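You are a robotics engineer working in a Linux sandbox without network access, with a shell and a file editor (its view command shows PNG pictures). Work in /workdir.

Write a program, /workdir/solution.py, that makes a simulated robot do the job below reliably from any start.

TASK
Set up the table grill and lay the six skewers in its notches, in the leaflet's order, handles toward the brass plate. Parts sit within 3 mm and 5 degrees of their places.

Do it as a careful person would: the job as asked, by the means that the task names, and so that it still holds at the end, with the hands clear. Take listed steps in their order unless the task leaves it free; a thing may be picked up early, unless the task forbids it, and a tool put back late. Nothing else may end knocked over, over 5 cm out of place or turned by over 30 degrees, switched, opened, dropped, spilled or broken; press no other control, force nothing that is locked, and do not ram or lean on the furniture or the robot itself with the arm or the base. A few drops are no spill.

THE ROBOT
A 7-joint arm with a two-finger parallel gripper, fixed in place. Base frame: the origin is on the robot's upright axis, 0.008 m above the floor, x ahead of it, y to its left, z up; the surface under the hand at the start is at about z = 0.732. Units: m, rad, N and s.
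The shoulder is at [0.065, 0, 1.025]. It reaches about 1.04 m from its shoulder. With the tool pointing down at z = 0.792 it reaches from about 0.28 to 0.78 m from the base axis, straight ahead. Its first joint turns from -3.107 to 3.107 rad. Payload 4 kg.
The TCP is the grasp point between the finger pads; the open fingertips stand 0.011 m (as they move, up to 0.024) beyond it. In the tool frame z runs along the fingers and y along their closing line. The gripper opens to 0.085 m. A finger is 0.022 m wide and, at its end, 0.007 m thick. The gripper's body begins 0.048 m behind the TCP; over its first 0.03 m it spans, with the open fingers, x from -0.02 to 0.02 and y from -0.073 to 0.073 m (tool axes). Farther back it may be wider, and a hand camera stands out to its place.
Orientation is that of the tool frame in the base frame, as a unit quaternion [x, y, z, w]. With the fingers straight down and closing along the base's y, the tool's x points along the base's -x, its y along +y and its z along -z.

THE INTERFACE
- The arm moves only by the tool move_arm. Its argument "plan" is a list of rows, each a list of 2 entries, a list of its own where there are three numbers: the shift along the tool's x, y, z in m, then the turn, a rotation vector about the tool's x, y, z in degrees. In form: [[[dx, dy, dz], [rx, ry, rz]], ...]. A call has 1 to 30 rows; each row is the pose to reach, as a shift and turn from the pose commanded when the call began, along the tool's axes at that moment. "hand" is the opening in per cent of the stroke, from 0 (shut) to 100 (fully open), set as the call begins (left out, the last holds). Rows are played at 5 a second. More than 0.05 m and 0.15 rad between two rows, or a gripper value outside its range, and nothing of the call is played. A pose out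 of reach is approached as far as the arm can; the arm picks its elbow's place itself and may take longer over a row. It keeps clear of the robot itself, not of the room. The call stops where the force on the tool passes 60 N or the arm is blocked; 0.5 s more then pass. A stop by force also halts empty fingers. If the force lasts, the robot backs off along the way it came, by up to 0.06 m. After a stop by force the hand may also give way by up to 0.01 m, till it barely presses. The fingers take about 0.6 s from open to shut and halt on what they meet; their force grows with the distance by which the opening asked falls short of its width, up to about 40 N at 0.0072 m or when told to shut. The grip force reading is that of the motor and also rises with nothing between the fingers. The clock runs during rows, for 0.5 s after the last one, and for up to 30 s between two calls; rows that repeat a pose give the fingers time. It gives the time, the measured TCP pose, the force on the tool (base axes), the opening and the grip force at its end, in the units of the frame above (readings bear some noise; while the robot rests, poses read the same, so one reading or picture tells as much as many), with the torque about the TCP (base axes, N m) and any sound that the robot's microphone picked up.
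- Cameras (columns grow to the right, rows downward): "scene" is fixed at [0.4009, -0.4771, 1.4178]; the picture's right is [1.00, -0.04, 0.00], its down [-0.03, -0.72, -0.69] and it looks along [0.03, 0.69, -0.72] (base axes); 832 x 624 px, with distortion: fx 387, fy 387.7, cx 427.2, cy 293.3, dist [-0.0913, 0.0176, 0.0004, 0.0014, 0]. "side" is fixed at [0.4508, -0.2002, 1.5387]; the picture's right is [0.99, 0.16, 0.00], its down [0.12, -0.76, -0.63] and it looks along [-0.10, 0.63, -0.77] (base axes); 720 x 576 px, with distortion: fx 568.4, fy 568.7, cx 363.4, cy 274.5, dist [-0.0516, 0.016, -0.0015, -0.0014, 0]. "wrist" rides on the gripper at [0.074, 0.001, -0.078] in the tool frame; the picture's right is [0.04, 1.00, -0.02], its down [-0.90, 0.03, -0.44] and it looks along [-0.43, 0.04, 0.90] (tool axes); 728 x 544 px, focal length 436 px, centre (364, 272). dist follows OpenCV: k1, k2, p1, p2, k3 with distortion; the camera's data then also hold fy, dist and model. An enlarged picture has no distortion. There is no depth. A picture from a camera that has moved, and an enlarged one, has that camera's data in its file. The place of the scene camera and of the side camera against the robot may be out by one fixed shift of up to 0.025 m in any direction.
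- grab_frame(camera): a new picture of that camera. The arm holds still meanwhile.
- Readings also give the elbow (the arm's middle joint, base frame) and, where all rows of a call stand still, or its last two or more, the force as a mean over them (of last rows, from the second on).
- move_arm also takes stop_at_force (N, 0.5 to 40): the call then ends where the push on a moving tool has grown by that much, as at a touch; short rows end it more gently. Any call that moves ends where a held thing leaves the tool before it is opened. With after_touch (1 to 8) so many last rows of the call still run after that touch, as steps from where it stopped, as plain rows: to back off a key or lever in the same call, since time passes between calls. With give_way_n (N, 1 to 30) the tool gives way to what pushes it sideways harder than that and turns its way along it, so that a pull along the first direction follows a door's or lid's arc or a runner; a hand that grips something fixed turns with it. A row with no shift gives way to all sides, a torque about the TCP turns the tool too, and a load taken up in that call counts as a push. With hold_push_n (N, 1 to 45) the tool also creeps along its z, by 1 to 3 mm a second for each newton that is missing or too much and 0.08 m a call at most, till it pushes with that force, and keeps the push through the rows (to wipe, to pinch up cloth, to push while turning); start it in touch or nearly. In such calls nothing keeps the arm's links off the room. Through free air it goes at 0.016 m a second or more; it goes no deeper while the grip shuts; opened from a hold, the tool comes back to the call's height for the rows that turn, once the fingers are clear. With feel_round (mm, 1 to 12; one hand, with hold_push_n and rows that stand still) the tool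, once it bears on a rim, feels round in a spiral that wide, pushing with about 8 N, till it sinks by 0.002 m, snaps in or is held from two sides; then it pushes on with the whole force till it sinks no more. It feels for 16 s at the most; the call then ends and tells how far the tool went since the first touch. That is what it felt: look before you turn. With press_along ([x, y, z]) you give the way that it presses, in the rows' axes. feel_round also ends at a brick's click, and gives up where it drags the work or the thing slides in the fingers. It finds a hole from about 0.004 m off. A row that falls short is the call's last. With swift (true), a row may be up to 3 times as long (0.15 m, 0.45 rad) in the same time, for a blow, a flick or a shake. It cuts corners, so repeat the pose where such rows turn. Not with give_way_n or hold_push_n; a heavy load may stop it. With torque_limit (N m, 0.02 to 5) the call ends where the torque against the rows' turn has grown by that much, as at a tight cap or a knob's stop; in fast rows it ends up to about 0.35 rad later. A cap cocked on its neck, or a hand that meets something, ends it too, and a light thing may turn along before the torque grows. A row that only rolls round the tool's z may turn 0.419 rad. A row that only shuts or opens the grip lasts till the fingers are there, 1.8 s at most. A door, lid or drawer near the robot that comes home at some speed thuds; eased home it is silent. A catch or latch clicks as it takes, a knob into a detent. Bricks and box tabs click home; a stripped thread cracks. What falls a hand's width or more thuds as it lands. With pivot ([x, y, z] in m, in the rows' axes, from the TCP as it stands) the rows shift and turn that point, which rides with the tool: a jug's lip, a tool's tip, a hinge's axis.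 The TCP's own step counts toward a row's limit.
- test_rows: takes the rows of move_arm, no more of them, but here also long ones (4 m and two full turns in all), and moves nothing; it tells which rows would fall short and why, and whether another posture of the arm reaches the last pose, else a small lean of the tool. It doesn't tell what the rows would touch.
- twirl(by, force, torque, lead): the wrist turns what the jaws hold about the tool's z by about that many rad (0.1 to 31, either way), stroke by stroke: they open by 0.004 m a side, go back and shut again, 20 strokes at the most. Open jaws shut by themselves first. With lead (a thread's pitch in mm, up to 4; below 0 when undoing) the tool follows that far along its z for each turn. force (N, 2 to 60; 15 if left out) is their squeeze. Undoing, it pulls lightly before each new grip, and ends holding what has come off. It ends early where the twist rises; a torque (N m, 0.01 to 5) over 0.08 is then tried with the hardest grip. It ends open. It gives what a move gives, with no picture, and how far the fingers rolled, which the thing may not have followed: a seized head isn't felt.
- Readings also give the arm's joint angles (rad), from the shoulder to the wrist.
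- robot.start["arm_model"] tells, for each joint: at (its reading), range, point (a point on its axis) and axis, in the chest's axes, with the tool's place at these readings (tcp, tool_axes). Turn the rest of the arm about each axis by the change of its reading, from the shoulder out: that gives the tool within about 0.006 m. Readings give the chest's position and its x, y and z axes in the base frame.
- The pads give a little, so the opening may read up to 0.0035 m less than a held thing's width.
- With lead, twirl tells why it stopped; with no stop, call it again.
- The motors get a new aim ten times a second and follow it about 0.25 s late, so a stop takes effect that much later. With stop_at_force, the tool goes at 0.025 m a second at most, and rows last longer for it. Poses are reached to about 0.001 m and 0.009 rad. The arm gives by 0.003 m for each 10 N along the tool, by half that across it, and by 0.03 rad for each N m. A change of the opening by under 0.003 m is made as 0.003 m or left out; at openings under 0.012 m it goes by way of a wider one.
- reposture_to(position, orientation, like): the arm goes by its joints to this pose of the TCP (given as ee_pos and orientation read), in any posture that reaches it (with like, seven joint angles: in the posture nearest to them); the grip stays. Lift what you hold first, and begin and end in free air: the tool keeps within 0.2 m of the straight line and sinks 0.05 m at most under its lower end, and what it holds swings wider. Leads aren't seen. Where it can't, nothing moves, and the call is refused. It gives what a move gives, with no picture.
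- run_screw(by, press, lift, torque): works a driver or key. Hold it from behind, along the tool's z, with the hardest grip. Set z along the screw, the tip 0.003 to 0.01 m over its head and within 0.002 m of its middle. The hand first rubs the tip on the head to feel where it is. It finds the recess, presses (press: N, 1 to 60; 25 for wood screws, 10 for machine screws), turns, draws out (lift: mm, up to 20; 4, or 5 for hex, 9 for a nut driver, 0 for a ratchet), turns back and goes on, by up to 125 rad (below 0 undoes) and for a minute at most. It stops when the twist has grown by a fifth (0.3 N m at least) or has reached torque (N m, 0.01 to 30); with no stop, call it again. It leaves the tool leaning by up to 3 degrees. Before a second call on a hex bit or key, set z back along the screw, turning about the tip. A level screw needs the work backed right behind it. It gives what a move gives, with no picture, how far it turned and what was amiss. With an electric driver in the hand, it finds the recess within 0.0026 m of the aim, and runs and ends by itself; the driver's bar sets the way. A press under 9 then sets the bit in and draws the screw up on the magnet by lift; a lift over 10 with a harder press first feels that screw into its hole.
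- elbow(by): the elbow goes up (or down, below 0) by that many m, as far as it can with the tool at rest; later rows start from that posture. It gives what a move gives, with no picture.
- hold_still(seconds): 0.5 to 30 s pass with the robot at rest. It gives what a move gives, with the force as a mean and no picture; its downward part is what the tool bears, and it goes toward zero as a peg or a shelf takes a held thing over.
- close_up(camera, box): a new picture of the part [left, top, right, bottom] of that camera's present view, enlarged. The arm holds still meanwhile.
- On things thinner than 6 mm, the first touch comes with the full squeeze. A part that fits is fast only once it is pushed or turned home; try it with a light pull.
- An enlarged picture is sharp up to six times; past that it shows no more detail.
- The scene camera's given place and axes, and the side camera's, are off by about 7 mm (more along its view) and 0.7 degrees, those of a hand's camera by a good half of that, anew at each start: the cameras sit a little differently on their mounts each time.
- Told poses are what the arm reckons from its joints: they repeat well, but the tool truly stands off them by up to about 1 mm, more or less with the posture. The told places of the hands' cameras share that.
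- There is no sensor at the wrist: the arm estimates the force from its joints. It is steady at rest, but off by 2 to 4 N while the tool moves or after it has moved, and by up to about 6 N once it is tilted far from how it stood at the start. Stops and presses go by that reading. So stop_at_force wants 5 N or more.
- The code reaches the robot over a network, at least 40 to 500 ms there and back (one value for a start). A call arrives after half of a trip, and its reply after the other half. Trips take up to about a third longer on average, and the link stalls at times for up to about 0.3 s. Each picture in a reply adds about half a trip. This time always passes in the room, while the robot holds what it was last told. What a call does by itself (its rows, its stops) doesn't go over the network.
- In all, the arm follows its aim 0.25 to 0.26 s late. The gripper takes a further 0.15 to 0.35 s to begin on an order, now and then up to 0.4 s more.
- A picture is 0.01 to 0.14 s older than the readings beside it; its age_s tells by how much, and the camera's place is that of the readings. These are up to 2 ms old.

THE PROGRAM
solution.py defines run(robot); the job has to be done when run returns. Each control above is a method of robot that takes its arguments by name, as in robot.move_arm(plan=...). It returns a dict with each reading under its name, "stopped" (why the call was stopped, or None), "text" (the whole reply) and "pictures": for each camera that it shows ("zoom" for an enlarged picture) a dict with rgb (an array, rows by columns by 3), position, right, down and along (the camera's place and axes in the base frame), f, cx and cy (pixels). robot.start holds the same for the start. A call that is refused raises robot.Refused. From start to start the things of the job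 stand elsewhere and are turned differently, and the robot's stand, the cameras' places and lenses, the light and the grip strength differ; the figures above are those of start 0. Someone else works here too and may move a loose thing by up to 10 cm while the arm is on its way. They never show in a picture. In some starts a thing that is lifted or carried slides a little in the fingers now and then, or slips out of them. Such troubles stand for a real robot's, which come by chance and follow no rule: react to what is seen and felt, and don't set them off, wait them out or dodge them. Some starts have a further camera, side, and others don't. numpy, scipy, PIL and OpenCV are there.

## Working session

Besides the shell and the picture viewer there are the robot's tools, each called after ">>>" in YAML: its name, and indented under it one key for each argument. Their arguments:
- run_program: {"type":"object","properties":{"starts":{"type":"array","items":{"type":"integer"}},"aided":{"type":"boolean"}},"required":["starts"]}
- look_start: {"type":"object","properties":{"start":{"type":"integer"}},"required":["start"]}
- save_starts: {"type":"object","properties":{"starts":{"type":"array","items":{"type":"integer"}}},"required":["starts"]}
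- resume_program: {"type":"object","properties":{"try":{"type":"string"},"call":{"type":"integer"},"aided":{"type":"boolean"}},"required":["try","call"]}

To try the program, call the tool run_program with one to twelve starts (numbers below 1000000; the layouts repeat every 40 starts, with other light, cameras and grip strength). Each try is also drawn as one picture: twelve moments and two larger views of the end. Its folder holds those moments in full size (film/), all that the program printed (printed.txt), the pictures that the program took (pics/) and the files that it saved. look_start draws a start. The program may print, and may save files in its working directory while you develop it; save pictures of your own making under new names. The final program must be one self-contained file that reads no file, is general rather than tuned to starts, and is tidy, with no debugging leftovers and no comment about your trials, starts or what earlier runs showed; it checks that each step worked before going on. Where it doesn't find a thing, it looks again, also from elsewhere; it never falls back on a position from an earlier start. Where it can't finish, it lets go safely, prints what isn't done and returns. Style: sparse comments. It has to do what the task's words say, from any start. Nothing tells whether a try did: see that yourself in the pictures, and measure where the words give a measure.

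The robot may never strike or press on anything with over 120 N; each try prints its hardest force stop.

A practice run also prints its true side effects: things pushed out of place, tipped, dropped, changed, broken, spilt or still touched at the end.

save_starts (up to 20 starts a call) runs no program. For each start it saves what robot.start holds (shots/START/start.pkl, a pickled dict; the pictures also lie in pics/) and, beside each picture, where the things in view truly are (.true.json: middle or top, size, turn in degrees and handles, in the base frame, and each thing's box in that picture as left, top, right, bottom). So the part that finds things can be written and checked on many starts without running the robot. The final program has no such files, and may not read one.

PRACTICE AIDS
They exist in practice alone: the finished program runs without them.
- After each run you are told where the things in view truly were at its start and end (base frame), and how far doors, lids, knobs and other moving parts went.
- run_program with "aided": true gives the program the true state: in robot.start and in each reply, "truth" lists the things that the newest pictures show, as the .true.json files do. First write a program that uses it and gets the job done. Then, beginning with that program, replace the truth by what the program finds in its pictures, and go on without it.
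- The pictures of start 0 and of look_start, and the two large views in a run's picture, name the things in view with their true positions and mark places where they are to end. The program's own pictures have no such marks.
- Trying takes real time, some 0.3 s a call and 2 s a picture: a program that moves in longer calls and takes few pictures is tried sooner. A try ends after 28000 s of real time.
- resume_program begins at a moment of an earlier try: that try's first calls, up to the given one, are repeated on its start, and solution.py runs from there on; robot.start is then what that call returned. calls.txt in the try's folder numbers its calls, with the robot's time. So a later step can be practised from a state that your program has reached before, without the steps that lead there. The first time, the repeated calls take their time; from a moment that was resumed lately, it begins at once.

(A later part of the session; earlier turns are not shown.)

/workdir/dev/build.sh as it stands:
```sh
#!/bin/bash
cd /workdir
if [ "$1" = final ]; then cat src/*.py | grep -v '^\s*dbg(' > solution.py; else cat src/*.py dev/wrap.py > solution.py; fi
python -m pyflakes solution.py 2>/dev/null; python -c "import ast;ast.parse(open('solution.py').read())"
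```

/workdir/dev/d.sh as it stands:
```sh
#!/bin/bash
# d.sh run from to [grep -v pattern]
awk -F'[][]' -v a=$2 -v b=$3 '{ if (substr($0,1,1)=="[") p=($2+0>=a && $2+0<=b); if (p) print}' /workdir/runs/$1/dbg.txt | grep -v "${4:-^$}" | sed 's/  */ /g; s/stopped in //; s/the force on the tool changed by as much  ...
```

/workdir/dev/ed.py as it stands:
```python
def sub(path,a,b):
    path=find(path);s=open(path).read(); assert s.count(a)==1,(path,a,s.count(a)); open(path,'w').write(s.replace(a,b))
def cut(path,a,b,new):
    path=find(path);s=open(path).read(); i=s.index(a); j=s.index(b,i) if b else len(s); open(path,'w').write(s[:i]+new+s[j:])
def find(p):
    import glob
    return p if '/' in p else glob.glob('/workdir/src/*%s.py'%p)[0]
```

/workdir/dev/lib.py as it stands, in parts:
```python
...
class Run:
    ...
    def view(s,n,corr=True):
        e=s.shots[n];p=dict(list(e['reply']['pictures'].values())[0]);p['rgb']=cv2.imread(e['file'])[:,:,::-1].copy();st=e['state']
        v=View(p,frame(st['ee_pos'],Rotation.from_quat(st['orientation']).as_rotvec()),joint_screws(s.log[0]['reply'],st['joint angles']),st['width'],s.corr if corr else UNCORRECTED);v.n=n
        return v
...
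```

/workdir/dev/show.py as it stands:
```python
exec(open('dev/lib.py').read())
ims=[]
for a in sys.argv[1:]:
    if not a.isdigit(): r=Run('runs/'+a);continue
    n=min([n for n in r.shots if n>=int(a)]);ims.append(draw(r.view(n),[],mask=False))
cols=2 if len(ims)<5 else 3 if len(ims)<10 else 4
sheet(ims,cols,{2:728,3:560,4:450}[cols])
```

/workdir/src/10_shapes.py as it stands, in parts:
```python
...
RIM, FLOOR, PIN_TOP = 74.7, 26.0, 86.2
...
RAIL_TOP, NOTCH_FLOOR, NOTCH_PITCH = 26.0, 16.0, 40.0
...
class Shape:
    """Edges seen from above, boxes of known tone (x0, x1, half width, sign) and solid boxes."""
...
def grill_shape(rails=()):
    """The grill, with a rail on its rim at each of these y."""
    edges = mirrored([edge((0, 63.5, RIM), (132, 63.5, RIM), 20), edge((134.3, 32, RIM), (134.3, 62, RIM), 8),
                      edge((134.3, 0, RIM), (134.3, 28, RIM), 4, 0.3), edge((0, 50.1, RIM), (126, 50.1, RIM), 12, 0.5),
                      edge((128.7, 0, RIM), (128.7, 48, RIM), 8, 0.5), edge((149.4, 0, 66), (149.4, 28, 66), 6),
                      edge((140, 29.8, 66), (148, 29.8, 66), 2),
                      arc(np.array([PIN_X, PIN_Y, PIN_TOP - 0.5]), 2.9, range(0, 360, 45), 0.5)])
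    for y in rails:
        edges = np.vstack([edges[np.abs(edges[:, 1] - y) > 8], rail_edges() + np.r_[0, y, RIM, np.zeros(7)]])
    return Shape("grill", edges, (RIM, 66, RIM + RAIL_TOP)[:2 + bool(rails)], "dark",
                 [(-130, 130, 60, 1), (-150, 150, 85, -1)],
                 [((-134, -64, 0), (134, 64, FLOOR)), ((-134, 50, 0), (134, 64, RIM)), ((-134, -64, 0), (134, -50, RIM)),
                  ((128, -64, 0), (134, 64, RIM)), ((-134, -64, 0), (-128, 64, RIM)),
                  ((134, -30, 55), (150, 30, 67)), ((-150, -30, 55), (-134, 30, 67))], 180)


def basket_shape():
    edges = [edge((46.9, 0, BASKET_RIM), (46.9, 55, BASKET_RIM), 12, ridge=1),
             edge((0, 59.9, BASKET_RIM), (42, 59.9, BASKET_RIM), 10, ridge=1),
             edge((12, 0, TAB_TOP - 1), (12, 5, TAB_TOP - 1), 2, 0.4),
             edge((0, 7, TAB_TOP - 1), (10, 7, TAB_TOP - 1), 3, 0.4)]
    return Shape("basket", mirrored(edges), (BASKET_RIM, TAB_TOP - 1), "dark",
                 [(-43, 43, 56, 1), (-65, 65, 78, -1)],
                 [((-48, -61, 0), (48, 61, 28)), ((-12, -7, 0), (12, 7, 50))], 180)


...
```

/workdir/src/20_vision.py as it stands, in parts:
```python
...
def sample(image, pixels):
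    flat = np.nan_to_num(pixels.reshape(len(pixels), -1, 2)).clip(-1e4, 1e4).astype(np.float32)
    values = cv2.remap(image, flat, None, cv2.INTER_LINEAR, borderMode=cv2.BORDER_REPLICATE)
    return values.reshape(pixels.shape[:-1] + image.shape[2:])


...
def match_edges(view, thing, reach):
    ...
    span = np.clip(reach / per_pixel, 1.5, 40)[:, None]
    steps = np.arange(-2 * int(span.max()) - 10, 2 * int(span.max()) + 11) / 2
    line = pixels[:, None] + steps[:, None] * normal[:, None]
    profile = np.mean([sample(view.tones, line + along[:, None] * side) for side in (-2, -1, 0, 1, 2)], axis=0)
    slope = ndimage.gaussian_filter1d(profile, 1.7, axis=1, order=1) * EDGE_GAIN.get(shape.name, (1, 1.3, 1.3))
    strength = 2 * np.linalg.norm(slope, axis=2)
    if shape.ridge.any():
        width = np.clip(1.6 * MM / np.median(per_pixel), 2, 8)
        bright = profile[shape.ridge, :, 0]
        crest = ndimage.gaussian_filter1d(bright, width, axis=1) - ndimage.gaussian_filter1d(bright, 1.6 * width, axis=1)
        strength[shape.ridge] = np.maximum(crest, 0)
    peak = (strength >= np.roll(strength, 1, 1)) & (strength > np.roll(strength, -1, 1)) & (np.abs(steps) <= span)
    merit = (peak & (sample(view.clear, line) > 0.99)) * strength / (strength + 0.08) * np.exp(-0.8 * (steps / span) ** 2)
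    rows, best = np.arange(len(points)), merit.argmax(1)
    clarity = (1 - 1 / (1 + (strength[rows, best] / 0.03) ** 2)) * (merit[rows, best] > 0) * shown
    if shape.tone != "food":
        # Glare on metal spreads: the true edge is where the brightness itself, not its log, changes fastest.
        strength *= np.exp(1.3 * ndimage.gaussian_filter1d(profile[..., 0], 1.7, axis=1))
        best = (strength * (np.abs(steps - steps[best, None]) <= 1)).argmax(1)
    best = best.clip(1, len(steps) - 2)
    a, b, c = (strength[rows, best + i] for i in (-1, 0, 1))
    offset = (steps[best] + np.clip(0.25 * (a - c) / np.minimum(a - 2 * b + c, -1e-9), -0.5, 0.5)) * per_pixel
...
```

```bash
cd /workdir && dev/d.sh 025_start117 305 316 'review'; python dev/spots.py 024 025 | tail -20; python dev/show.py 025_start117 310 313 317 320
```

```text
[307] grill grill s0.87 v1.00 err[ 0.1 0.7 -0.7 0.1]
[313] examine mince s0.70 v1.00 err[-0.2 -0.2 0.2 0.1]
[313] == skewer 4 (mince) mince s0.70 v1.00 err[-0.2 -0.2 0.2 0.1]
[313] grasp cost 11.0 yaw -1 [-12. -14.] [-4. 5. 21.] 26
('cube0.9', 0) 1 pitch [0. 0. 0. 0. 0.] F [2.5 2.5 2.5] slips [('024/48', 2.5)]
       []
('cube0.9', 12) 1 pitch [-19.2 -19.2 -19.2 -19.2 -19.2] F [2. 2. 2.] slips []
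       [('024/48', -19, 2.0, 6, 18)]
('mince', -24) 2 pitch [-14.5 -11.   -7.6  -4.1  -0.6] F [0.7 1.2 1.6] slips []
       [('024/77', -14, 1.6, 24, 20)]
('mince', -21) 1 pitch [-0.2 -0.2 -0.2 -0.2 -0.2] F [1. 1. 1.] slips []
       []
('mince', -18) 1 pitch [1.2 1.2 1.2 1.2 1.2] F [0.9 0.9 0.9] slips []
       []
('mince', -15) 6 pitch [-1.  -0.5 -0.3  0.1  0.4] F [0.7 1.  1.2] slips []
       []
('mince', -12) 35 pitch [-7.8 -0.5 -0.2  0.3  1.4] F [0.6 1.  2.9] slips []
       [('024/75', -7, 1.0, 0, 17), ('025/93', -8, 1.0, 0, 17)]
('mince', -9) 1 pitch [0. 0. 0. 0. 0.] F [2.4 2.4 2.4] slips [('025/117', 2.4)]
       []
('mince', 0) 5 pitch [-12.2  -6.5  -0.8  -0.6  -0.4] F [0.9 0.9 1.1] slips [('024/77', 1.1), ('024/77', 0.9)]
       [('024/77', -12, 0.9, 0, 20)]
('mince', 12) 1 pitch [0. 0. 0. 0. 0.] F [0.9 0.9 0.9] slips [('024/77', 0.9)]
       []
```

View /workdir/view/a.jpg

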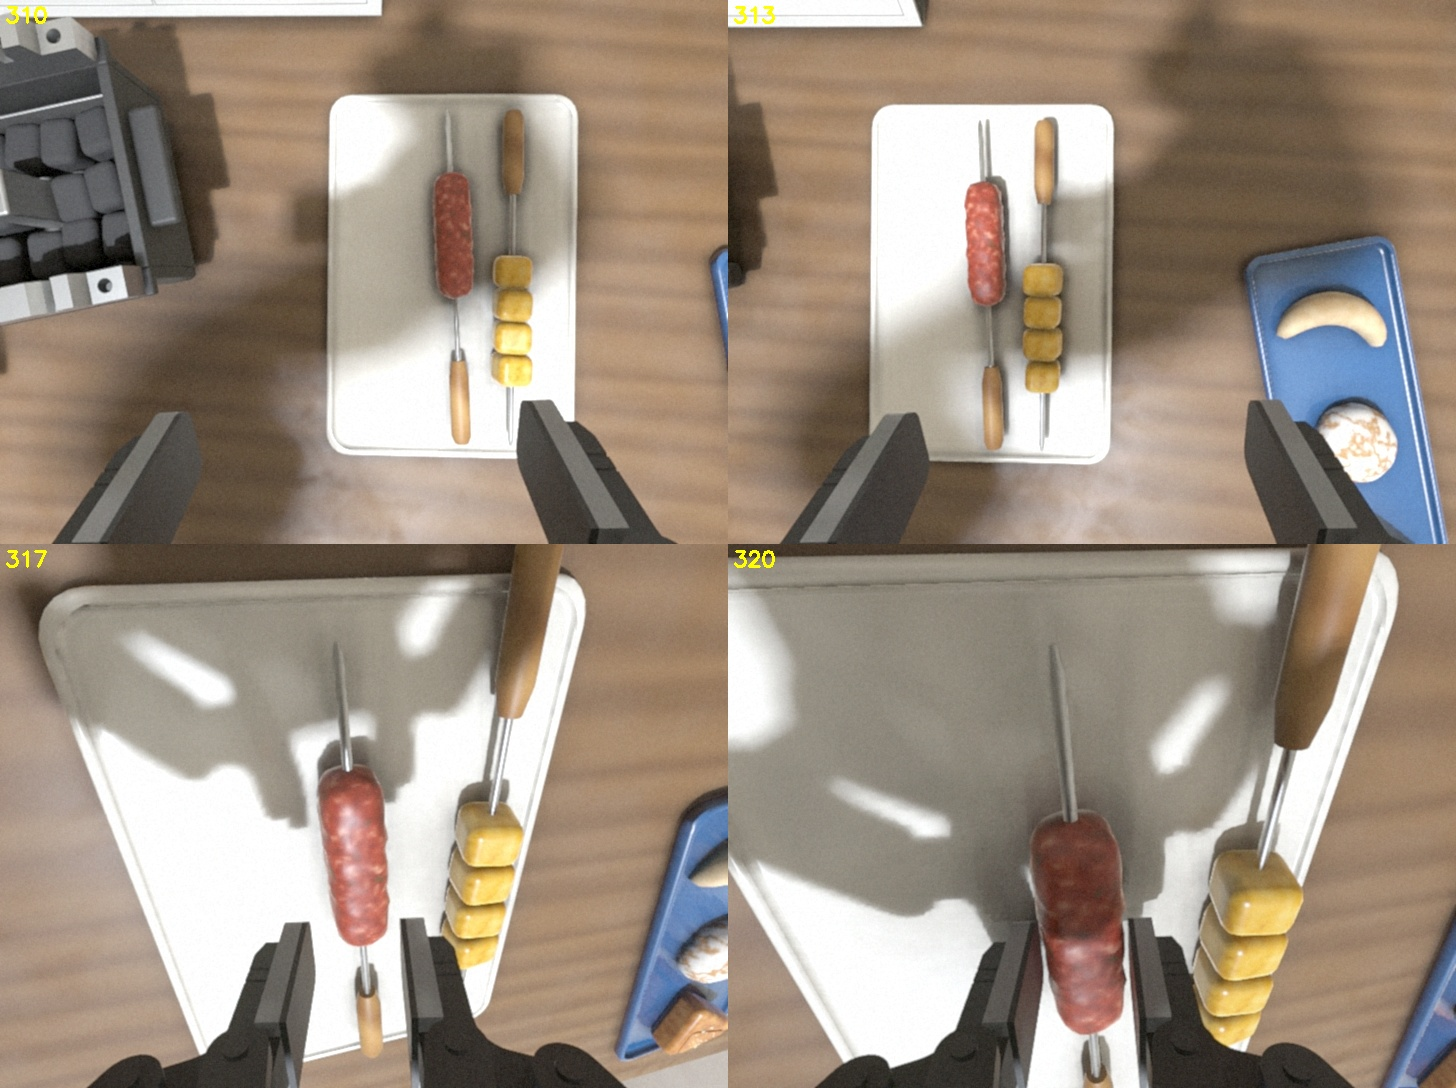

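```bash
cd /workdir && awk 'length>120 && !/^ *dbg\(/ {print FILENAME":"FNR": "$0}' src/*.py; cat > /tmp/e.py <<'E'
exec(open('dev/ed.py').read())
cut('shapes','''    return Shape("grill", edges,''','''

def basket_shape''','''    solids = [((-134, -64, 0), (134, 64, FLOOR)),
              ((-134, 50, 0), (134, 64, RIM)), ((-134, -64, 0), (134, -50, RIM)),
              ((128, -64, 0), (134, 64, RIM)), ((-134, -64, 0), (-128, 64, RIM)),
              ((134, -30, 55), (150, 30, 67)), ((-150, -30, 55), (-134, 30, 67))]
    return Shape("grill", edges, (RIM, 66, RIM + RAIL_TOP)[:2 + bool(rails)], "dark",
                 [(-130, 130, 60, 1), (-150, 150, 85, -1)], solids, 180)
''')
sub('vision','''        bright = profile[shape.ridge, :, 0]
        crest = ndimage.gaussian_filter1d(bright, width, axis=1) - ndimage.gaussian_filter1d(bright, 1.6 * width, axis=1)
        strength[shape.ridge] = np.maximum(crest, 0)
''','''        fine, coarse = (ndimage.gaussian_filter1d(profile[shape.ridge, :, 0], w, axis=1) for w in (width, 1.6 * width))
        strength[shape.ridge] = np.maximum(fine - coarse, 0)
''')
sub('vision','''    merit = (peak & (sample(view.clear, line) > 0.99)) * strength / (strength + 0.08) * np.exp(-0.8 * (steps / span) ** 2)
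''','''    peak &= sample(view.clear, line) > 0.99
    merit = peak * strength / (strength + 0.08) * np.exp(-0.8 * (steps / span) ** 2)
''')
E
python /tmp/e.py; awk 'length>120 && !/^ *dbg\(/ {print FILENAME":"FNR": "$0}' src/*.py; dev/build.sh; cp -r src old/src_026
```

```text
src/10_shapes.py:50:                  [((-134, -64, 0), (134, 64, FLOOR)), ((-134, 50, 0), (134, 64, RIM)), ((-134, -64, 0), (134, -50, RIM)),
src/20_vision.py:193:         crest = ndimage.gaussian_filter1d(bright, width, axis=1) - ndimage.gaussian_filter1d(bright, 1.6 * width, axis=1)
src/20_vision.py:196:     merit = (peak & (sample(view.clear, line) > 0.99)) * strength / (strength + 0.08) * np.exp(-0.8 * (steps / span) ** 2)
```

>>> run_program:
  starts: [91,117,96,98,99,101,102,103,104,106,107,112]
  aided: true

```text
start 91: the program ran to its end; ended at 641 s after 447 calls; force stops 0; side effects: none; picture: runs/026_start91/film.png
truly, at the start (base frame, m): table grill middle [0.468, 0.567, 0.78], turned -22.0 degrees; charcoal basket middle [0.108, 0.581, 0.763], turned -48.0 degrees; charcoal basket middle [0.557, 0.196, 0.763], turned 145.0 degrees; notched rail middle [0.366, 0.464, 0.752], turned -31.0 degrees; notched rail middle [0.342, 0.363, 0.752], turned 146.0 degrees; mince skewer middle [0.653, 0.347, 0.753], turned 142.0 degrees; chicken skewer middle [0.276, 0.701, 0.753], turned 141.0 degrees; pepper skewer middle [0.31, 0.66, 0.753], turned -25.0 degrees; mince skewer middle [0.618, 0.393, 0.753], turned -45.0 degrees; chicken skewer middle [0.697, 0.338, 0.753], turned -44.0 degrees; pepper skewer middle [0.245, 0.731, 0.753], turned 147.0 degrees; oblong plate middle [0.667, 0.363, 0.742], turned -41.0 degrees; triangle pastry middle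 [0.746, 0.133, 0.753], turned -42.0 degrees; round biscuit middle [0.802, 0.173, 0.754], turned -54.0 degrees
truly, at the end (base frame, m): table grill middle [0.468, 0.567, 0.78], turned -22.0 degrees; charcoal basket middle [0.411, 0.59, 0.788], turned -22.0 degrees; charcoal basket middle [0.525, 0.543, 0.788], turned 157.0 degrees; notched rail middle [0.488, 0.617, 0.823], turned 158.0 degrees; notched rail middle [0.447, 0.517, 0.823], turned 158.0 degrees; mince skewer middle [0.476, 0.537, 0.827], turned -22.0 degrees; chicken skewer middle [0.406, 0.566, 0.827], turned -22.0 degrees; pepper skewer middle [0.44, 0.552, 0.827], turned -22.0 degrees; mince skewer middle [0.371, 0.582, 0.827], turned -22.0 degrees; chicken skewer middle [0.511, 0.523, 0.827], turned -22.0 degrees; pepper skewer middle [0.546, 0.507, 0.827], turned -22.0 degrees; oblong plate middle [0.278, 0.713, 0.742], turned -38.0 degrees; grill leaflet middle [0.62, 0.774, 0.872], turned -44.0 degrees; oblong plate middle [0.667, 0.363, 0.742], turned -41.0 degrees
skewer 6 (pepper): it is no longer where it was seen.
The grill is set up and the six skewers lie in its notches.
real 695 s, cpu 87 s, 447 calls

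start 117: the program ran to its end; ended at 731 s after 444 calls; force stops 0; side effects: none; picture: runs/026_start117/film.png
truly, at the start (base frame, m): table grill middle [0.435, 0.396, 0.777], turned -27.0 degrees; charcoal basket middle [0.091, 0.39, 0.758], turned 47.0 degrees; charcoal basket middle [0.475, 0.074, 0.758], turned -53.0 degrees; notched rail middle [0.278, 0.232, 0.746], turned 140.0 degrees; notched rail middle [0.352, 0.279, 0.746], turned -22.0 degrees; mince skewer middle [0.654, 0.188, 0.747], turned -36.0 degrees; chicken skewer middle [0.68, 0.165, 0.747], turned 141.0 degrees; pepper skewer middle [0.202, 0.558, 0.747], turned -22.0 degrees; mince skewer middle [0.148, 0.593, 0.747], turned 151.0 degrees; chicken skewer middle [0.62, 0.209, 0.747], turned 137.0 degrees; pepper skewer middle [0.241, 0.541, 0.747], turned 156.0 degrees; oblong plate middle [0.206, 0.569, 0.736], turned -28.0 degrees; grill leaflet middle [0.62, 0.553, 0.866], turned -39.0 degrees
truly, at the end (base frame, m): table grill middle [0.435, 0.396, 0.777], turned -27.0 degrees; charcoal basket middle [0.377, 0.427, 0.784], turned -27.0 degrees; charcoal basket middle [0.495, 0.366, 0.784], turned -26.0 degrees; notched rail middle [0.41, 0.346, 0.821], turned 153.0 degrees; notched rail middle [0.461, 0.448, 0.821], turned -27.0 degrees; mince skewer middle [0.442, 0.363, 0.826], turned -27.0 degrees; chicken skewer middle [0.478, 0.347, 0.826], turned -27.0 degrees; pepper skewer middle [0.513, 0.328, 0.826], turned -27.0 degrees; mince skewer middle [0.334, 0.419, 0.826], turned -27.0 degrees; chicken skewer middle [0.369, 0.4, 0.826], turned -27.0 degrees; pepper skewer middle [0.405, 0.383, 0.826], turned -27.0 degrees; grill leaflet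 middle [0.62, 0.553, 0.866], turned -39.0 degrees; oblong plate middle [0.206, 0.569, 0.736], turned -28.0 degrees
skewer 2 (chicken): it is no longer where it was seen.
The grill is set up and the six skewers lie in its notches.
real 801 s, cpu 117 s, 444 calls

start 96: the program ran to its end; ended at 697 s after 458 calls; force stops 0; side effects: none; picture: runs/026_start96/film.png
truly, at the start (base frame, m): table grill middle [0.447, 0.42, 0.776], turned -24.0 degrees; charcoal basket middle [0.148, 0.437, 0.759], turned -61.0 degrees; charcoal basket middle [0.587, 0.048, 0.759], turned 65.0 degrees; notched rail middle [0.339, 0.253, 0.748], turned -30.0 degrees; notched rail middle [0.442, 0.289, 0.748], turned -39.0 degrees; mince skewer middle [0.257, 0.561, 0.749], turned -53.0 degrees; chicken skewer middle [0.693, 0.214, 0.749], turned 140.0 degrees; pepper skewer middle [0.235, 0.597, 0.749], turned 133.0 degrees; mince skewer middle [0.74, 0.201, 0.749], turned -37.0 degrees; chicken skewer middle [0.654, 0.258, 0.749], turned 135.0 degrees; pepper skewer middle [0.186, 0.626, 0.749], turned -55.0 degrees; oblong plate middle [0.234, 0.607, 0.738], turned -48.0 degrees; grill leaflet middle [0.512, 0.681, 0.868], turned -42.0 degrees
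truly, at the end (base frame, m): table grill middle [0.447, 0.42, 0.776], turned -24.0 degrees; charcoal basket middle [0.391, 0.445, 0.783], turned -23.0 degrees; charcoal basket middle [0.503, 0.394, 0.783], turned 156.0 degrees; notched rail middle [0.425, 0.371, 0.818], turned -23.0 degrees; notched rail middle [0.468, 0.469, 0.818], turned -24.0 degrees; mince skewer middle [0.351, 0.436, 0.822], turned -24.0 degrees; chicken skewer middle [0.488, 0.376, 0.822], turned -24.0 degrees; pepper skewer middle [0.419, 0.406, 0.822], turned -24.0 degrees; mince skewer middle [0.454, 0.391, 0.822], turned -23.0 degrees; chicken skewer middle [0.385, 0.42, 0.822], turned -24.0 degrees; pepper skewer middle [0.522, 0.361, 0.822], turned -24.0 degrees; grill leaflet middle [0.512, 0.681, 0.868], turned -42.0 degrees; oblong plate middle [0.234, 0.607, 0.738], turned -48.0 degrees
basket 1: it is no longer where it was seen.
The grill is set up and the six skewers lie in its notches.
real 713 s, cpu 72 s, 458 calls

start 98: the program ran to its end; ended at 646 s after 408 calls; force stops 0; side effects: none; picture: runs/026_start98/film.png
truly, at the start (base frame, m): table grill middle [0.734, -0.096, 0.776], turned 81.0 degrees; charcoal basket middle [0.578, 0.186, 0.758], turned 128.0 degrees; charcoal basket middle [0.466, -0.362, 0.758], turned 71.0 degrees; notched rail middle [0.512, -0.041, 0.746], turned 91.0 degrees; notched rail middle [0.586, -0.087, 0.746], turned -91.0 degrees; mince skewer middle [0.772, 0.19, 0.747], turned 82.0 degrees; chicken skewer middle [0.663, -0.337, 0.747], turned -106.0 degrees; pepper skewer middle [0.761, 0.149, 0.747], turned -105.0 degrees; mince skewer middle [0.657, -0.297, 0.747], turned 79.0 degrees; chicken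 skewer middle [0.766, 0.23, 0.747], turned 82.0 degrees; pepper skewer middle [0.651, -0.396, 0.747], turned -101.0 degrees
truly, at the end (base frame, m): table grill middle [0.734, -0.096, 0.776], turned 81.0 degrees; charcoal basket middle [0.744, -0.032, 0.784], turned 81.0 degrees; charcoal basket middle [0.722, -0.16, 0.784], turned 81.0 degrees; notched rail middle [0.678, -0.088, 0.82], turned -99.0 degrees; notched rail middle [0.79, -0.105, 0.82], turned 81.0 degrees; mince skewer middle [0.763, -0.081, 0.825], turned 81.0 degrees; chicken skewer middle [0.75, -0.159, 0.825], turned 81.0 degrees; pepper skewer middle [0.756, -0.12, 0.825], turned 81.0 degrees; mince skewer middle [0.743, -0.198, 0.825], turned 81.0 degrees; chicken skewer middle [0.769, -0.041, 0.825], turned 81.0 degrees; pepper skewer middle [0.775, -0.002, 0.825], turned 81.0 degrees; grill leaflet middle [0.977, -0.209, 0.866], turned -104.0 degrees; oblong plate middle [0.673, -0.347, 0.736], turned -105.0 degrees
The grill is set up and the six skewers lie in its notches.
real 691 s, cpu 68 s, 408 calls

start 99: the program ran to its end; ended at 711 s after 438 calls; force stops 0; side effects: none; picture: runs/026_start99/film.png
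truly, at the start (base frame, m): table grill middle [0.367, 0.505, 0.791], turned -3.0 degrees; charcoal basket middle [0.007, 0.544, 0.773], turned -92.0 degrees; charcoal basket middle [0.411, 0.215, 0.773], turned 51.0 degrees; notched rail middle [0.204, 0.319, 0.762], turned -44.0 degrees; notched rail middle [0.25, 0.402, 0.762], turned -36.0 degrees; mince skewer middle [0.186, 0.681, 0.764], turned 168.0 degrees; chicken skewer middle [0.587, 0.317, 0.764], turned -22.0 degrees; pepper skewer middle [0.141, 0.709, 0.764], turned 170.0 degrees; mince skewer middle [0.622, 0.302, 0.764], turned -22.0 degrees; chicken skewer middle [0.543, 0.338, 0.764], turned 161.0 degrees; pepper skewer middle [0.22, 0.673, 0.764], turned 174.0 degrees
truly, at the end (base frame, m): table grill middle [0.367, 0.505, 0.791], turned -3.0 degrees; charcoal basket middle [0.304, 0.508, 0.798], turned 177.0 degrees; charcoal basket middle [0.43, 0.502, 0.798], turned 177.0 degrees; notched rail middle [0.365, 0.45, 0.834], turned 177.0 degrees; notched rail middle [0.371, 0.559, 0.834], turned 177.0 degrees; mince skewer middle [0.271, 0.484, 0.838], turned -3.0 degrees; chicken skewer middle [0.425, 0.477, 0.838], turned -3.0 degrees; pepper skewer middle [0.463, 0.474, 0.838], turned -3.0 degrees; mince skewer middle [0.386, 0.479, 0.838], turned -3.0 degrees; chicken skewer middle [0.31, 0.483, 0.838], turned -3.0 degrees; pepper skewer middle [0.348, 0.481, 0.838], turned -3.0 degrees; grill leaflet middle [0.497, 0.731, 0.882], turned -40.0 degrees; oblong plate middle [0.178, 0.688, 0.753], turned -19.0 degrees; oblong plate middle [0.58, 0.333, 0.753], turned -24.0 degrees
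The grill is set up and the six skewers lie in its notches.
real 709 s, cpu 68 s, 438 calls

start 101: the program ran to its end; ended at 633 s after 412 calls; force stops 0; side effects: none; picture: runs/026_start101/film.png
truly, at the start (base frame, m): table grill middle [0.519, 0.311, 0.785], turned -74.0 degrees; charcoal basket middle [0.19, 0.349, 0.767], turned -66.0 degrees; charcoal basket middle [0.458, -0.011, 0.767], turned 36.0 degrees; notched rail middle [0.303, 0.165, 0.756], turned -58.0 degrees; notched rail middle [0.398, 0.236, 0.756], turned -61.0 degrees; mince skewer middle [0.674, 0.045, 0.757], turned -61.0 degrees; chicken skewer middle [0.655, 0.076, 0.757], turned 119.0 degrees; pepper skewer middle [0.27, 0.539, 0.757], turned 128.0 degrees; mince skewer middle [0.32, 0.455, 0.757], turned -52.0 degrees; chicken skewer middle [0.316, 0.512, 0.757], turned -47.0 degrees; pepper skewer middle [0.632, 0.143, 0.757], turned -72.0 degrees; oblong plate middle [0.306, 0.502, 0.746], turned -54.0 degrees; grill leaflet middle [0.643, 0.515, 0.876], turned -52.0 degrees
truly, at the end (base frame, m): table grill middle [0.519, 0.311, 0.785], turned -74.0 degrees; charcoal basket middle [0.502, 0.372, 0.792], turned -74.0 degrees; charcoal basket middle [0.537, 0.25, 0.792], turned 106.0 degrees; notched rail middle [0.467, 0.296, 0.828], turned -74.0 degrees; notched rail middle [0.573, 0.326, 0.828], turned -74.0 degrees; mince skewer middle [0.501, 0.285, 0.832], turned -74.0 degrees; chicken skewer middle [0.511, 0.249, 0.832], turned -74.0 degrees; pepper skewer middle [0.521, 0.212, 0.832], turned -74.0 degrees; mince skewer middle [0.47, 0.397, 0.832], turned -75.0 degrees; chicken skewer middle [0.481, 0.36, 0.832], turned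 -74.0 degrees; pepper skewer middle [0.49, 0.322, 0.832], turned -75.0 degrees; grill leaflet middle [0.643, 0.515, 0.876], turned -52.0 degrees; oblong plate middle [0.306, 0.502, 0.746], turned -54.0 degrees
The grill is set up and the six skewers lie in its notches.
real 649 s, cpu 65 s, 412 calls

start 102: the program ran to its end; ended at 839 s after 477 calls; force stops 0; side effects: none; picture: runs/026_start102/film.png
truly, at the start (base frame, m): table grill middle [0.469, 0.221, 0.784], turned -39.0 degrees; charcoal basket middle [0.222, 0.32, 0.767], turned -63.0 degrees; charcoal basket middle [0.521, -0.152, 0.767], turned -59.0 degrees; notched rail middle [0.414, 0.135, 0.756], turned -48.0 degrees; notched rail middle [0.318, 0.107, 0.756], turned -64.0 degrees; mince skewer middle [0.382, 0.447, 0.757], turned 119.0 degrees; chicken skewer middle [0.335, 0.507, 0.757], turned 124.0 degrees; pepper skewer middle [0.389, 0.406, 0.757], turned -60.0 degrees; mince skewer middle [0.632, 0.006, 0.757], turned 127.0 degrees; chicken skewer middle [0.667, -0.044, 0.757], turned -43.0 degrees; pepper skewer middle [0.715, -0.066, 0.757], turned -56.0 degrees; grill leaflet middle [0.716, 0.374, 0.876], turned -60.0 degrees; oblong plate middle [0.683, -0.035, 0.747], turned -60.0 degrees
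truly, at the end (base frame, m): table grill middle [0.469, 0.221, 0.784], turned -39.0 degrees; charcoal basket middle [0.421, 0.26, 0.791], turned -39.0 degrees; charcoal basket middle [0.517, 0.183, 0.791], turned -39.0 degrees; notched rail middle [0.502, 0.262, 0.825], turned -39.0 degrees; notched rail middle [0.435, 0.179, 0.825], turned -39.0 degrees; mince skewer middle [0.381, 0.26, 0.83], turned -39.0 degrees; chicken skewer middle [0.411, 0.237, 0.83], turned -39.0 degrees; pepper skewer middle [0.44, 0.214, 0.83], turned -39.0 degrees; mince skewer middle [0.468, 0.19, 0.83], turned -39.0 degrees; chicken skewer middle [0.497, 0.168, 0.83], turned -39.0 degrees; pepper skewer middle [0.527, 0.144, 0.83], turned -39.0 degrees; oblong plate middle [0.356, 0.456, 0.747], turned -60.0 degrees; grill leaflet middle [0.716, 0.374, 0.876], turned -60.0 degrees
rail 2: it slipped out of the fingers.
skewer 4 (mince): it is no longer where it was seen.
The grill is set up and the six skewers lie in its notches.
real 764 s, cpu 74 s, 477 calls

start 103: the program ran to its end; ended at 663 s after 473 calls; force stops 0; side effects: none; picture: runs/026_start103/film.png
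truly, at the start (base frame, m): table grill middle [0.539, 0.41, 0.783], turned 137.0 degrees; charcoal basket middle [0.217, 0.495, 0.765], turned 161.0 degrees; charcoal basket middle [0.545, 0.141, 0.765], turned -40.0 degrees; notched rail middle [0.36, 0.299, 0.754], turned 130.0 degrees; notched rail middle [0.429, 0.328, 0.754], turned -52.0 degrees; mince skewer middle [0.73, 0.203, 0.755], turned 123.0 degrees; chicken skewer middle [0.333, 0.615, 0.755], turned 130.0 degrees; pepper skewer middle [0.425, 0.553, 0.755], turned -38.0 degrees; mince skewer middle [0.767, 0.173, 0.755], turned 122.0 degrees; chicken skewer middle [0.716, 0.247, 0.755], turned 120.0 degrees; pepper skewer middle [0.377, 0.572, 0.755], turned -41.0 degrees
truly, at the end (base frame, m): table grill middle [0.539, 0.41, 0.783], turned 137.0 degrees; charcoal basket middle [0.491, 0.453, 0.791], turned 138.0 degrees; charcoal basket middle [0.588, 0.367, 0.791], turned -43.0 degrees; notched rail middle [0.501, 0.369, 0.827], turned -43.0 degrees; notched rail middle [0.577, 0.451, 0.827], turned 137.0 degrees; mince skewer middle [0.628, 0.362, 0.831], turned 137.0 degrees; chicken skewer middle [0.513, 0.468, 0.831], turned 137.0 degrees; pepper skewer middle [0.571, 0.416, 0.831], turned 137.0 degrees; mince skewer middle [0.542, 0.443, 0.831], turned 137.0 degrees; chicken skewer middle [0.6, 0.389, 0.831], turned 137.0 degrees; pepper skewer middle [0.485, 0.496, 0.831], turned 137.0 degrees; grill leaflet middle [0.705, 0.638, 0.874], turned -39.0 degrees; oblong plate middle [0.74, 0.206, 0.744], turned -60.0 degrees; oblong plate middle [0.383, 0.597, 0.744], turned -46.0 degrees
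basket 2: it slipped out of the fingers.
skewer 5 (chicken): it is no longer where it was seen.
The grill is set up and the six skewers lie in its notches.
real 699 s, cpu 75 s, 473 calls

start 104: the program ran to its end; ended at 694 s after 480 calls; force stops 0; side effects: none; picture: runs/026_start104/film.png
truly, at the start (base frame, m): table grill middle [0.492, 0.36, 0.777], turned -71.0 degrees; charcoal basket middle [0.172, 0.356, 0.76], turned 142.0 degrees; charcoal basket middle [0.477, 0.021, 0.76], turned 140.0 degrees; notched rail middle [0.293, 0.183, 0.748], turned -44.0 degrees; notched rail middle [0.39, 0.257, 0.748], turned 113.0 degrees; mince skewer middle [0.224, 0.573, 0.75], turned -39.0 degrees; chicken skewer middle [0.28, 0.512, 0.75], turned 138.0 degrees; pepper skewer middle [0.252, 0.548, 0.75], turned -35.0 degrees; mince skewer middle [0.666, 0.093, 0.75], turned 127.0 degrees; chicken skewer middle [0.631, 0.121, 0.75], turned 125.0 degrees; pepper skewer middle [0.701, 0.049, 0.75], turned 133.0 degrees; oblong plate middle [0.664, 0.103, 0.739], turned -48.0 degrees; round biscuit middle [0.727, -0.092, 0.75], turned -30.0 degrees; triangle pastry middle [0.691, -0.154, 0.749], turned -18.0 degrees; long blue dish middle [0.727, -0.092, 0.74], turned -30.0 degrees; crescent pastry middle [0.767, -0.024, 0.75], turned -45.0 degrees
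truly, at the end (base frame, m): table grill middle [0.492, 0.36, 0.777], turned -71.0 degrees; charcoal basket middle [0.473, 0.42, 0.784], turned 109.0 degrees; charcoal basket middle [0.513, 0.301, 0.784], turned 109.0 degrees; notched rail middle [0.442, 0.343, 0.819], turned 109.0 degrees; notched rail middle [0.543, 0.377, 0.819], turned 108.0 degrees; mince skewer middle [0.441, 0.443, 0.824], turned -71.0 degrees; chicken skewer middle [0.451, 0.406, 0.824], turned -71.0 degrees; pepper skewer middle [0.464, 0.371, 0.824], turned -71.0 degrees; mince skewer middle [0.475, 0.334, 0.824], turned -71.0 degrees; chicken skewer middle [0.487, 0.298, 0.824], turned -72.0 degrees; pepper skewer middle [0.499, 0.263, 0.824], turned -72.0 degrees; grill leaflet middle [0.642, 0.527, 0.869], turned -45.0 degrees; oblong plate middle [0.259, 0.564, 0.739], turned -39.0 degrees
Looking again: the leaflet could not be read.
The grill is set up and the six skewers lie in its notches.
real 735 s, cpu 93 s, 480 calls

start 106: the program ran to its end; ended at 909 s after 554 calls; force stops 0; side effects: none; picture: runs/026_start106/film.png
truly, at the start (base frame, m): table grill middle [0.502, 0.297, 0.783], turned -73.0 degrees; charcoal basket middle [0.141, 0.388, 0.765], turned 4.0 degrees; charcoal basket middle [0.462, -0.038, 0.765], turned -134.0 degrees; notched rail middle [0.333, 0.174, 0.754], turned -61.0 degrees; notched rail middle [0.412, 0.191, 0.754], turned 130.0 degrees; mince skewer middle [0.325, 0.505, 0.756], turned 134.0 degrees; chicken skewer middle [0.636, 0.129, 0.756], turned -54.0 degrees; pepper skewer middle [0.677, 0.043, 0.756], turned -76.0 degrees; mince skewer middle [0.361, 0.481, 0.756], turned 139.0 degrees; chicken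 skewer middle [0.622, 0.062, 0.756], turned 106.0 degrees; pepper skewer middle [0.291, 0.538, 0.756], turned 123.0 degrees; oblong plate middle [0.316, 0.502, 0.745], turned -37.0 degrees
truly, at the end (base frame, m): table grill middle [0.502, 0.297, 0.783], turned -73.0 degrees; charcoal basket middle [0.483, 0.357, 0.79], turned -72.0 degrees; charcoal basket middle [0.521, 0.237, 0.79], turned -73.0 degrees; notched rail middle [0.45, 0.282, 0.826], turned -73.0 degrees; notched rail middle [0.554, 0.314, 0.826], turned 107.0 degrees; mince skewer middle [0.484, 0.272, 0.83], turned -73.0 degrees; chicken skewer middle [0.462, 0.346, 0.83], turned -73.0 degrees; pepper skewer middle [0.506, 0.199, 0.83], turned -73.0 degrees; mince skewer middle [0.451, 0.383, 0.83], turned -73.0 degrees; chicken skewer middle [0.495, 0.236, 0.83], turned -73.0 degrees; pepper skewer middle [0.473, 0.309, 0.83], turned -73.0 degrees; grill leaflet middle [0.697, 0.426, 0.874], turned -51.0 degrees; oblong plate middle [0.316, 0.502, 0.745], turned -37.0 degrees
rail 1: it is no longer where it was seen.
rail 1: it slipped out of the fingers.
The grill is set up and the six skewers lie in its notches.
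real 926 s, cpu 119 s, 554 calls

start 107: the program ran to its end; ended at 654 s after 442 calls; force stops 0; side effects: none; picture: runs/026_start107/film.png
truly, at the start (base frame, m): table grill middle [0.646, -0.093, 0.777], turned 80.0 degrees; charcoal basket middle [0.453, 0.145, 0.759], turned -99.0 degrees; charcoal basket middle [0.398, -0.338, 0.759], turned -101.0 degrees; notched rail middle [0.404, -0.068, 0.747], turned -111.0 degrees; notched rail middle [0.468, -0.077, 0.747], turned -105.0 degrees; mince skewer middle [0.692, 0.13, 0.749], turned 83.0 degrees; chicken skewer middle [0.588, -0.418, 0.749], turned -102.0 degrees; pepper skewer middle [0.683, 0.18, 0.749], turned -96.0 degrees; mince skewer middle [0.7, 0.225, 0.749], turned -90.0 degrees; chicken skewer middle [0.617, -0.374, 0.749], turned 82.0 degrees; pepper skewer middle [0.623, -0.327, 0.749], turned -96.0 degrees
truly, at the end (base frame, m): table grill middle [0.646, -0.093, 0.777], turned 80.0 degrees; charcoal basket middle [0.656, -0.032, 0.784], turned -100.0 degrees; charcoal basket middle [0.636, -0.156, 0.784], turned -100.0 degrees; notched rail middle [0.592, -0.083, 0.819], turned -100.0 degrees; notched rail middle [0.7, -0.102, 0.819], turned -100.0 degrees; mince skewer middle [0.655, -0.192, 0.824], turned 80.0 degrees; chicken skewer middle [0.681, -0.041, 0.824], turned 80.0 degrees; pepper skewer middle [0.687, -0.003, 0.824], turned 80.0 degrees; mince skewer middle [0.674, -0.078, 0.824], turned 80.0 degrees; chicken skewer middle [0.661, -0.154, 0.824], turned 80.0 degrees; pepper skewer middle [0.668, -0.117, 0.824], turned 80.0 degrees; grill leaflet middle [0.886, -0.217, 0.868], turned -94.0 degrees; oblong plate middle [0.606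, -0.384, 0.738], turned -101.0 degrees; oblong plate middle [0.683, 0.18, 0.738], turned -96.0 degrees
skewer 1 (mince): it is no longer where it was seen.
The grill is set up and the six skewers lie in its notches.
real 741 s, cpu 92 s, 442 calls

start 112: the program ran to its end; ended at 932 s after 487 calls; force stops 0; side effects: none; picture: runs/026_start112/film.png
truly, at the start (base frame, m): table grill middle [0.553, 0.437, 0.789], turned -66.0 degrees; charcoal basket middle [0.238, 0.554, 0.77], turned -58.0 degrees; charcoal basket middle [0.548, 0.089, 0.77], turned -156.0 degrees; notched rail middle [0.473, 0.358, 0.758], turned -65.0 degrees; notched rail middle [0.418, 0.292, 0.758], turned -76.0 degrees; mince skewer middle [0.442, 0.678, 0.76], turned 108.0 degrees; chicken skewer middle [0.411, 0.711, 0.76], turned 109.0 degrees; pepper skewer middle [0.446, 0.636, 0.76], turned 110.0 degrees; mince skewer middle [0.768, 0.153, 0.76], turned 114.0 degrees; chicken skewer middle [0.751, 0.195, 0.76], turned 121.0 degrees; pepper skewer middle [0.701, 0.246, 0.76], turned -61.0 degrees
truly, at the end (base frame, m): table grill middle [0.553, 0.437, 0.789], turned -66.0 degrees; charcoal basket middle [0.526, 0.498, 0.796], turned -66.0 degrees; charcoal basket middle [0.58, 0.376, 0.796], turned -66.0 degrees; notched rail middle [0.605, 0.46, 0.833], turned -66.0 degrees; notched rail middle [0.5, 0.413, 0.833], turned -66.0 degrees; mince skewer middle [0.488, 0.518, 0.838], turned -66.0 degrees; chicken skewer middle [0.506, 0.482, 0.838], turned -66.0 degrees; pepper skewer middle [0.521, 0.445, 0.838], turned -66.0 degrees; mince skewer middle [0.537, 0.408, 0.838], turned -66.0 degrees; chicken skewer middle [0.554,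 0.372, 0.838], turned -66.0 degrees; pepper skewer middle [0.57, 0.335, 0.838], turned -66.0 degrees; oblong plate middle [0.442, 0.677, 0.748], turned -59.0 degrees; grill leaflet middle [0.84, 0.523, 0.877], turned -60.0 degrees
basket 2: it is no longer where it was seen.
skewer 1 (mince): it slipped out of the fingers.
The grill is set up and the six skewers lie in its notches.
real 857 s, cpu 81 s, 487 calls
```

```bash
cd /workdir && python dev/sum.py 026
```

```text
026_start101 OK   0.7 1.0 1.5 0.6 +0.9 +1.4 -0.4 +0.0 -0.2 -0.8 | 412 calls 633s
026_start102 OK   1.1 0.7 0.3 1.4 -1.1 -0.3 +0.0 -1.2 -0.1 -0.0 | 477 calls 839s
     [160] it slipped [274] SLID 0.67 0.85 [343] it is no longer where it was seen
026_start103 OK   1.8 0.8 0.6 0.6 +0.2 -0.8 -1.1 -1.5 -0.3 -2.0 | 473 calls 663s
     [94] it slipped [129] SLID 0.55 0.82 [197] SLID 0.77 0.86 [380] it is no longer where it was seen [454] SLID 0.71 0.83
026_start104 OK   1.4 1.3 0.3 1.1 +2.3 -0.1 +1.1 -0.3 -0.4 -0.1 | 480 calls 694s
     [192] SLID 0.95 0.97 [201] STOP lower [213] STOP lower [258] SLID 0.72 0.85 [422] SLID 0.74 0.85
026_start106 OK   0.6 0.6 0.8 1.3 2.2 +0.8 +0.3 -0.2 -0.5 -1.0 | 554 calls 909s
     [52] SLID 0.56 0.79 [56] SLID 0.83 0.86 [117] it is no longer where it was seen [156] it slipped [175] == rail 1 FALLEN rail s0.97 v1.00 err[ -0. [211] == rail 1 FALLEN rail s0.97 v1.00 err[ 0.3 [261] SLID 0.8 0.89 [299] SLID 0.8 0.9 [376] SLID 0.72 0.89
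026_start107 OK   1.1 1.4 1.3 0.8 -0.8 -0.4 -1.2 -0.7 -1.4 -1.1 | 442 calls 654s
     [188] it is no longer where it was seen
026_start112 OK   1.2 1.2 0.8 1.4 -0.9 +0.9 -0.4 -0.8 +0.1 -0.3 | 487 calls 932s
     [81] it is no longer where it was seen [234] it slipped
026_start117 OK   1.6 1.4 1.3 1.7 +0.3 -0.7 +0.5 -0.6 +1.5 +0.5 | 444 calls 731s
     [125] SLID 0.85 0.94 [236] it is no longer where it was seen [268] SLID 0.64 0.75 [305] SLID 0.69 0.81 [347] SLID 0.59 0.72 [385] SLID 0.57 0.67
026_start91 OK   1.1 0.9 0.8 0.8 +1.2 -0.3 -0.3 -0.5 -0.1 -1.6 | 447 calls 641s
     [203] SLID 0.73 0.83 [284] SLID 0.78 0.89 [365] SLID 0.77 0.9 [395] it is no longer where it was seen
026_start96 OK   0.4 1.0 1.0 0.7 -0.9 -1.6 -0.4 +0.2 +0.4 +0.6 | 458 calls 697s
     [47] it is no longer where it was seen [120] STOP lower [125] SLID 0.74 0.91
026_start98 OK   1.6 0.7 1.2 0.4 +0.0 -0.6 -0.2 -0.9 -0.4 +0.0 | 408 calls 646s
     [278] SLID 0.73 0.86
026_start99 OK   0.6 0.6 1.4 0.9 -1.4 1.8 -0.5 -0.5 1.8 -1.6 | 438 calls 711s
     [296] SLID 0.71 0.82 [424] SLID 0.74 0.85
```

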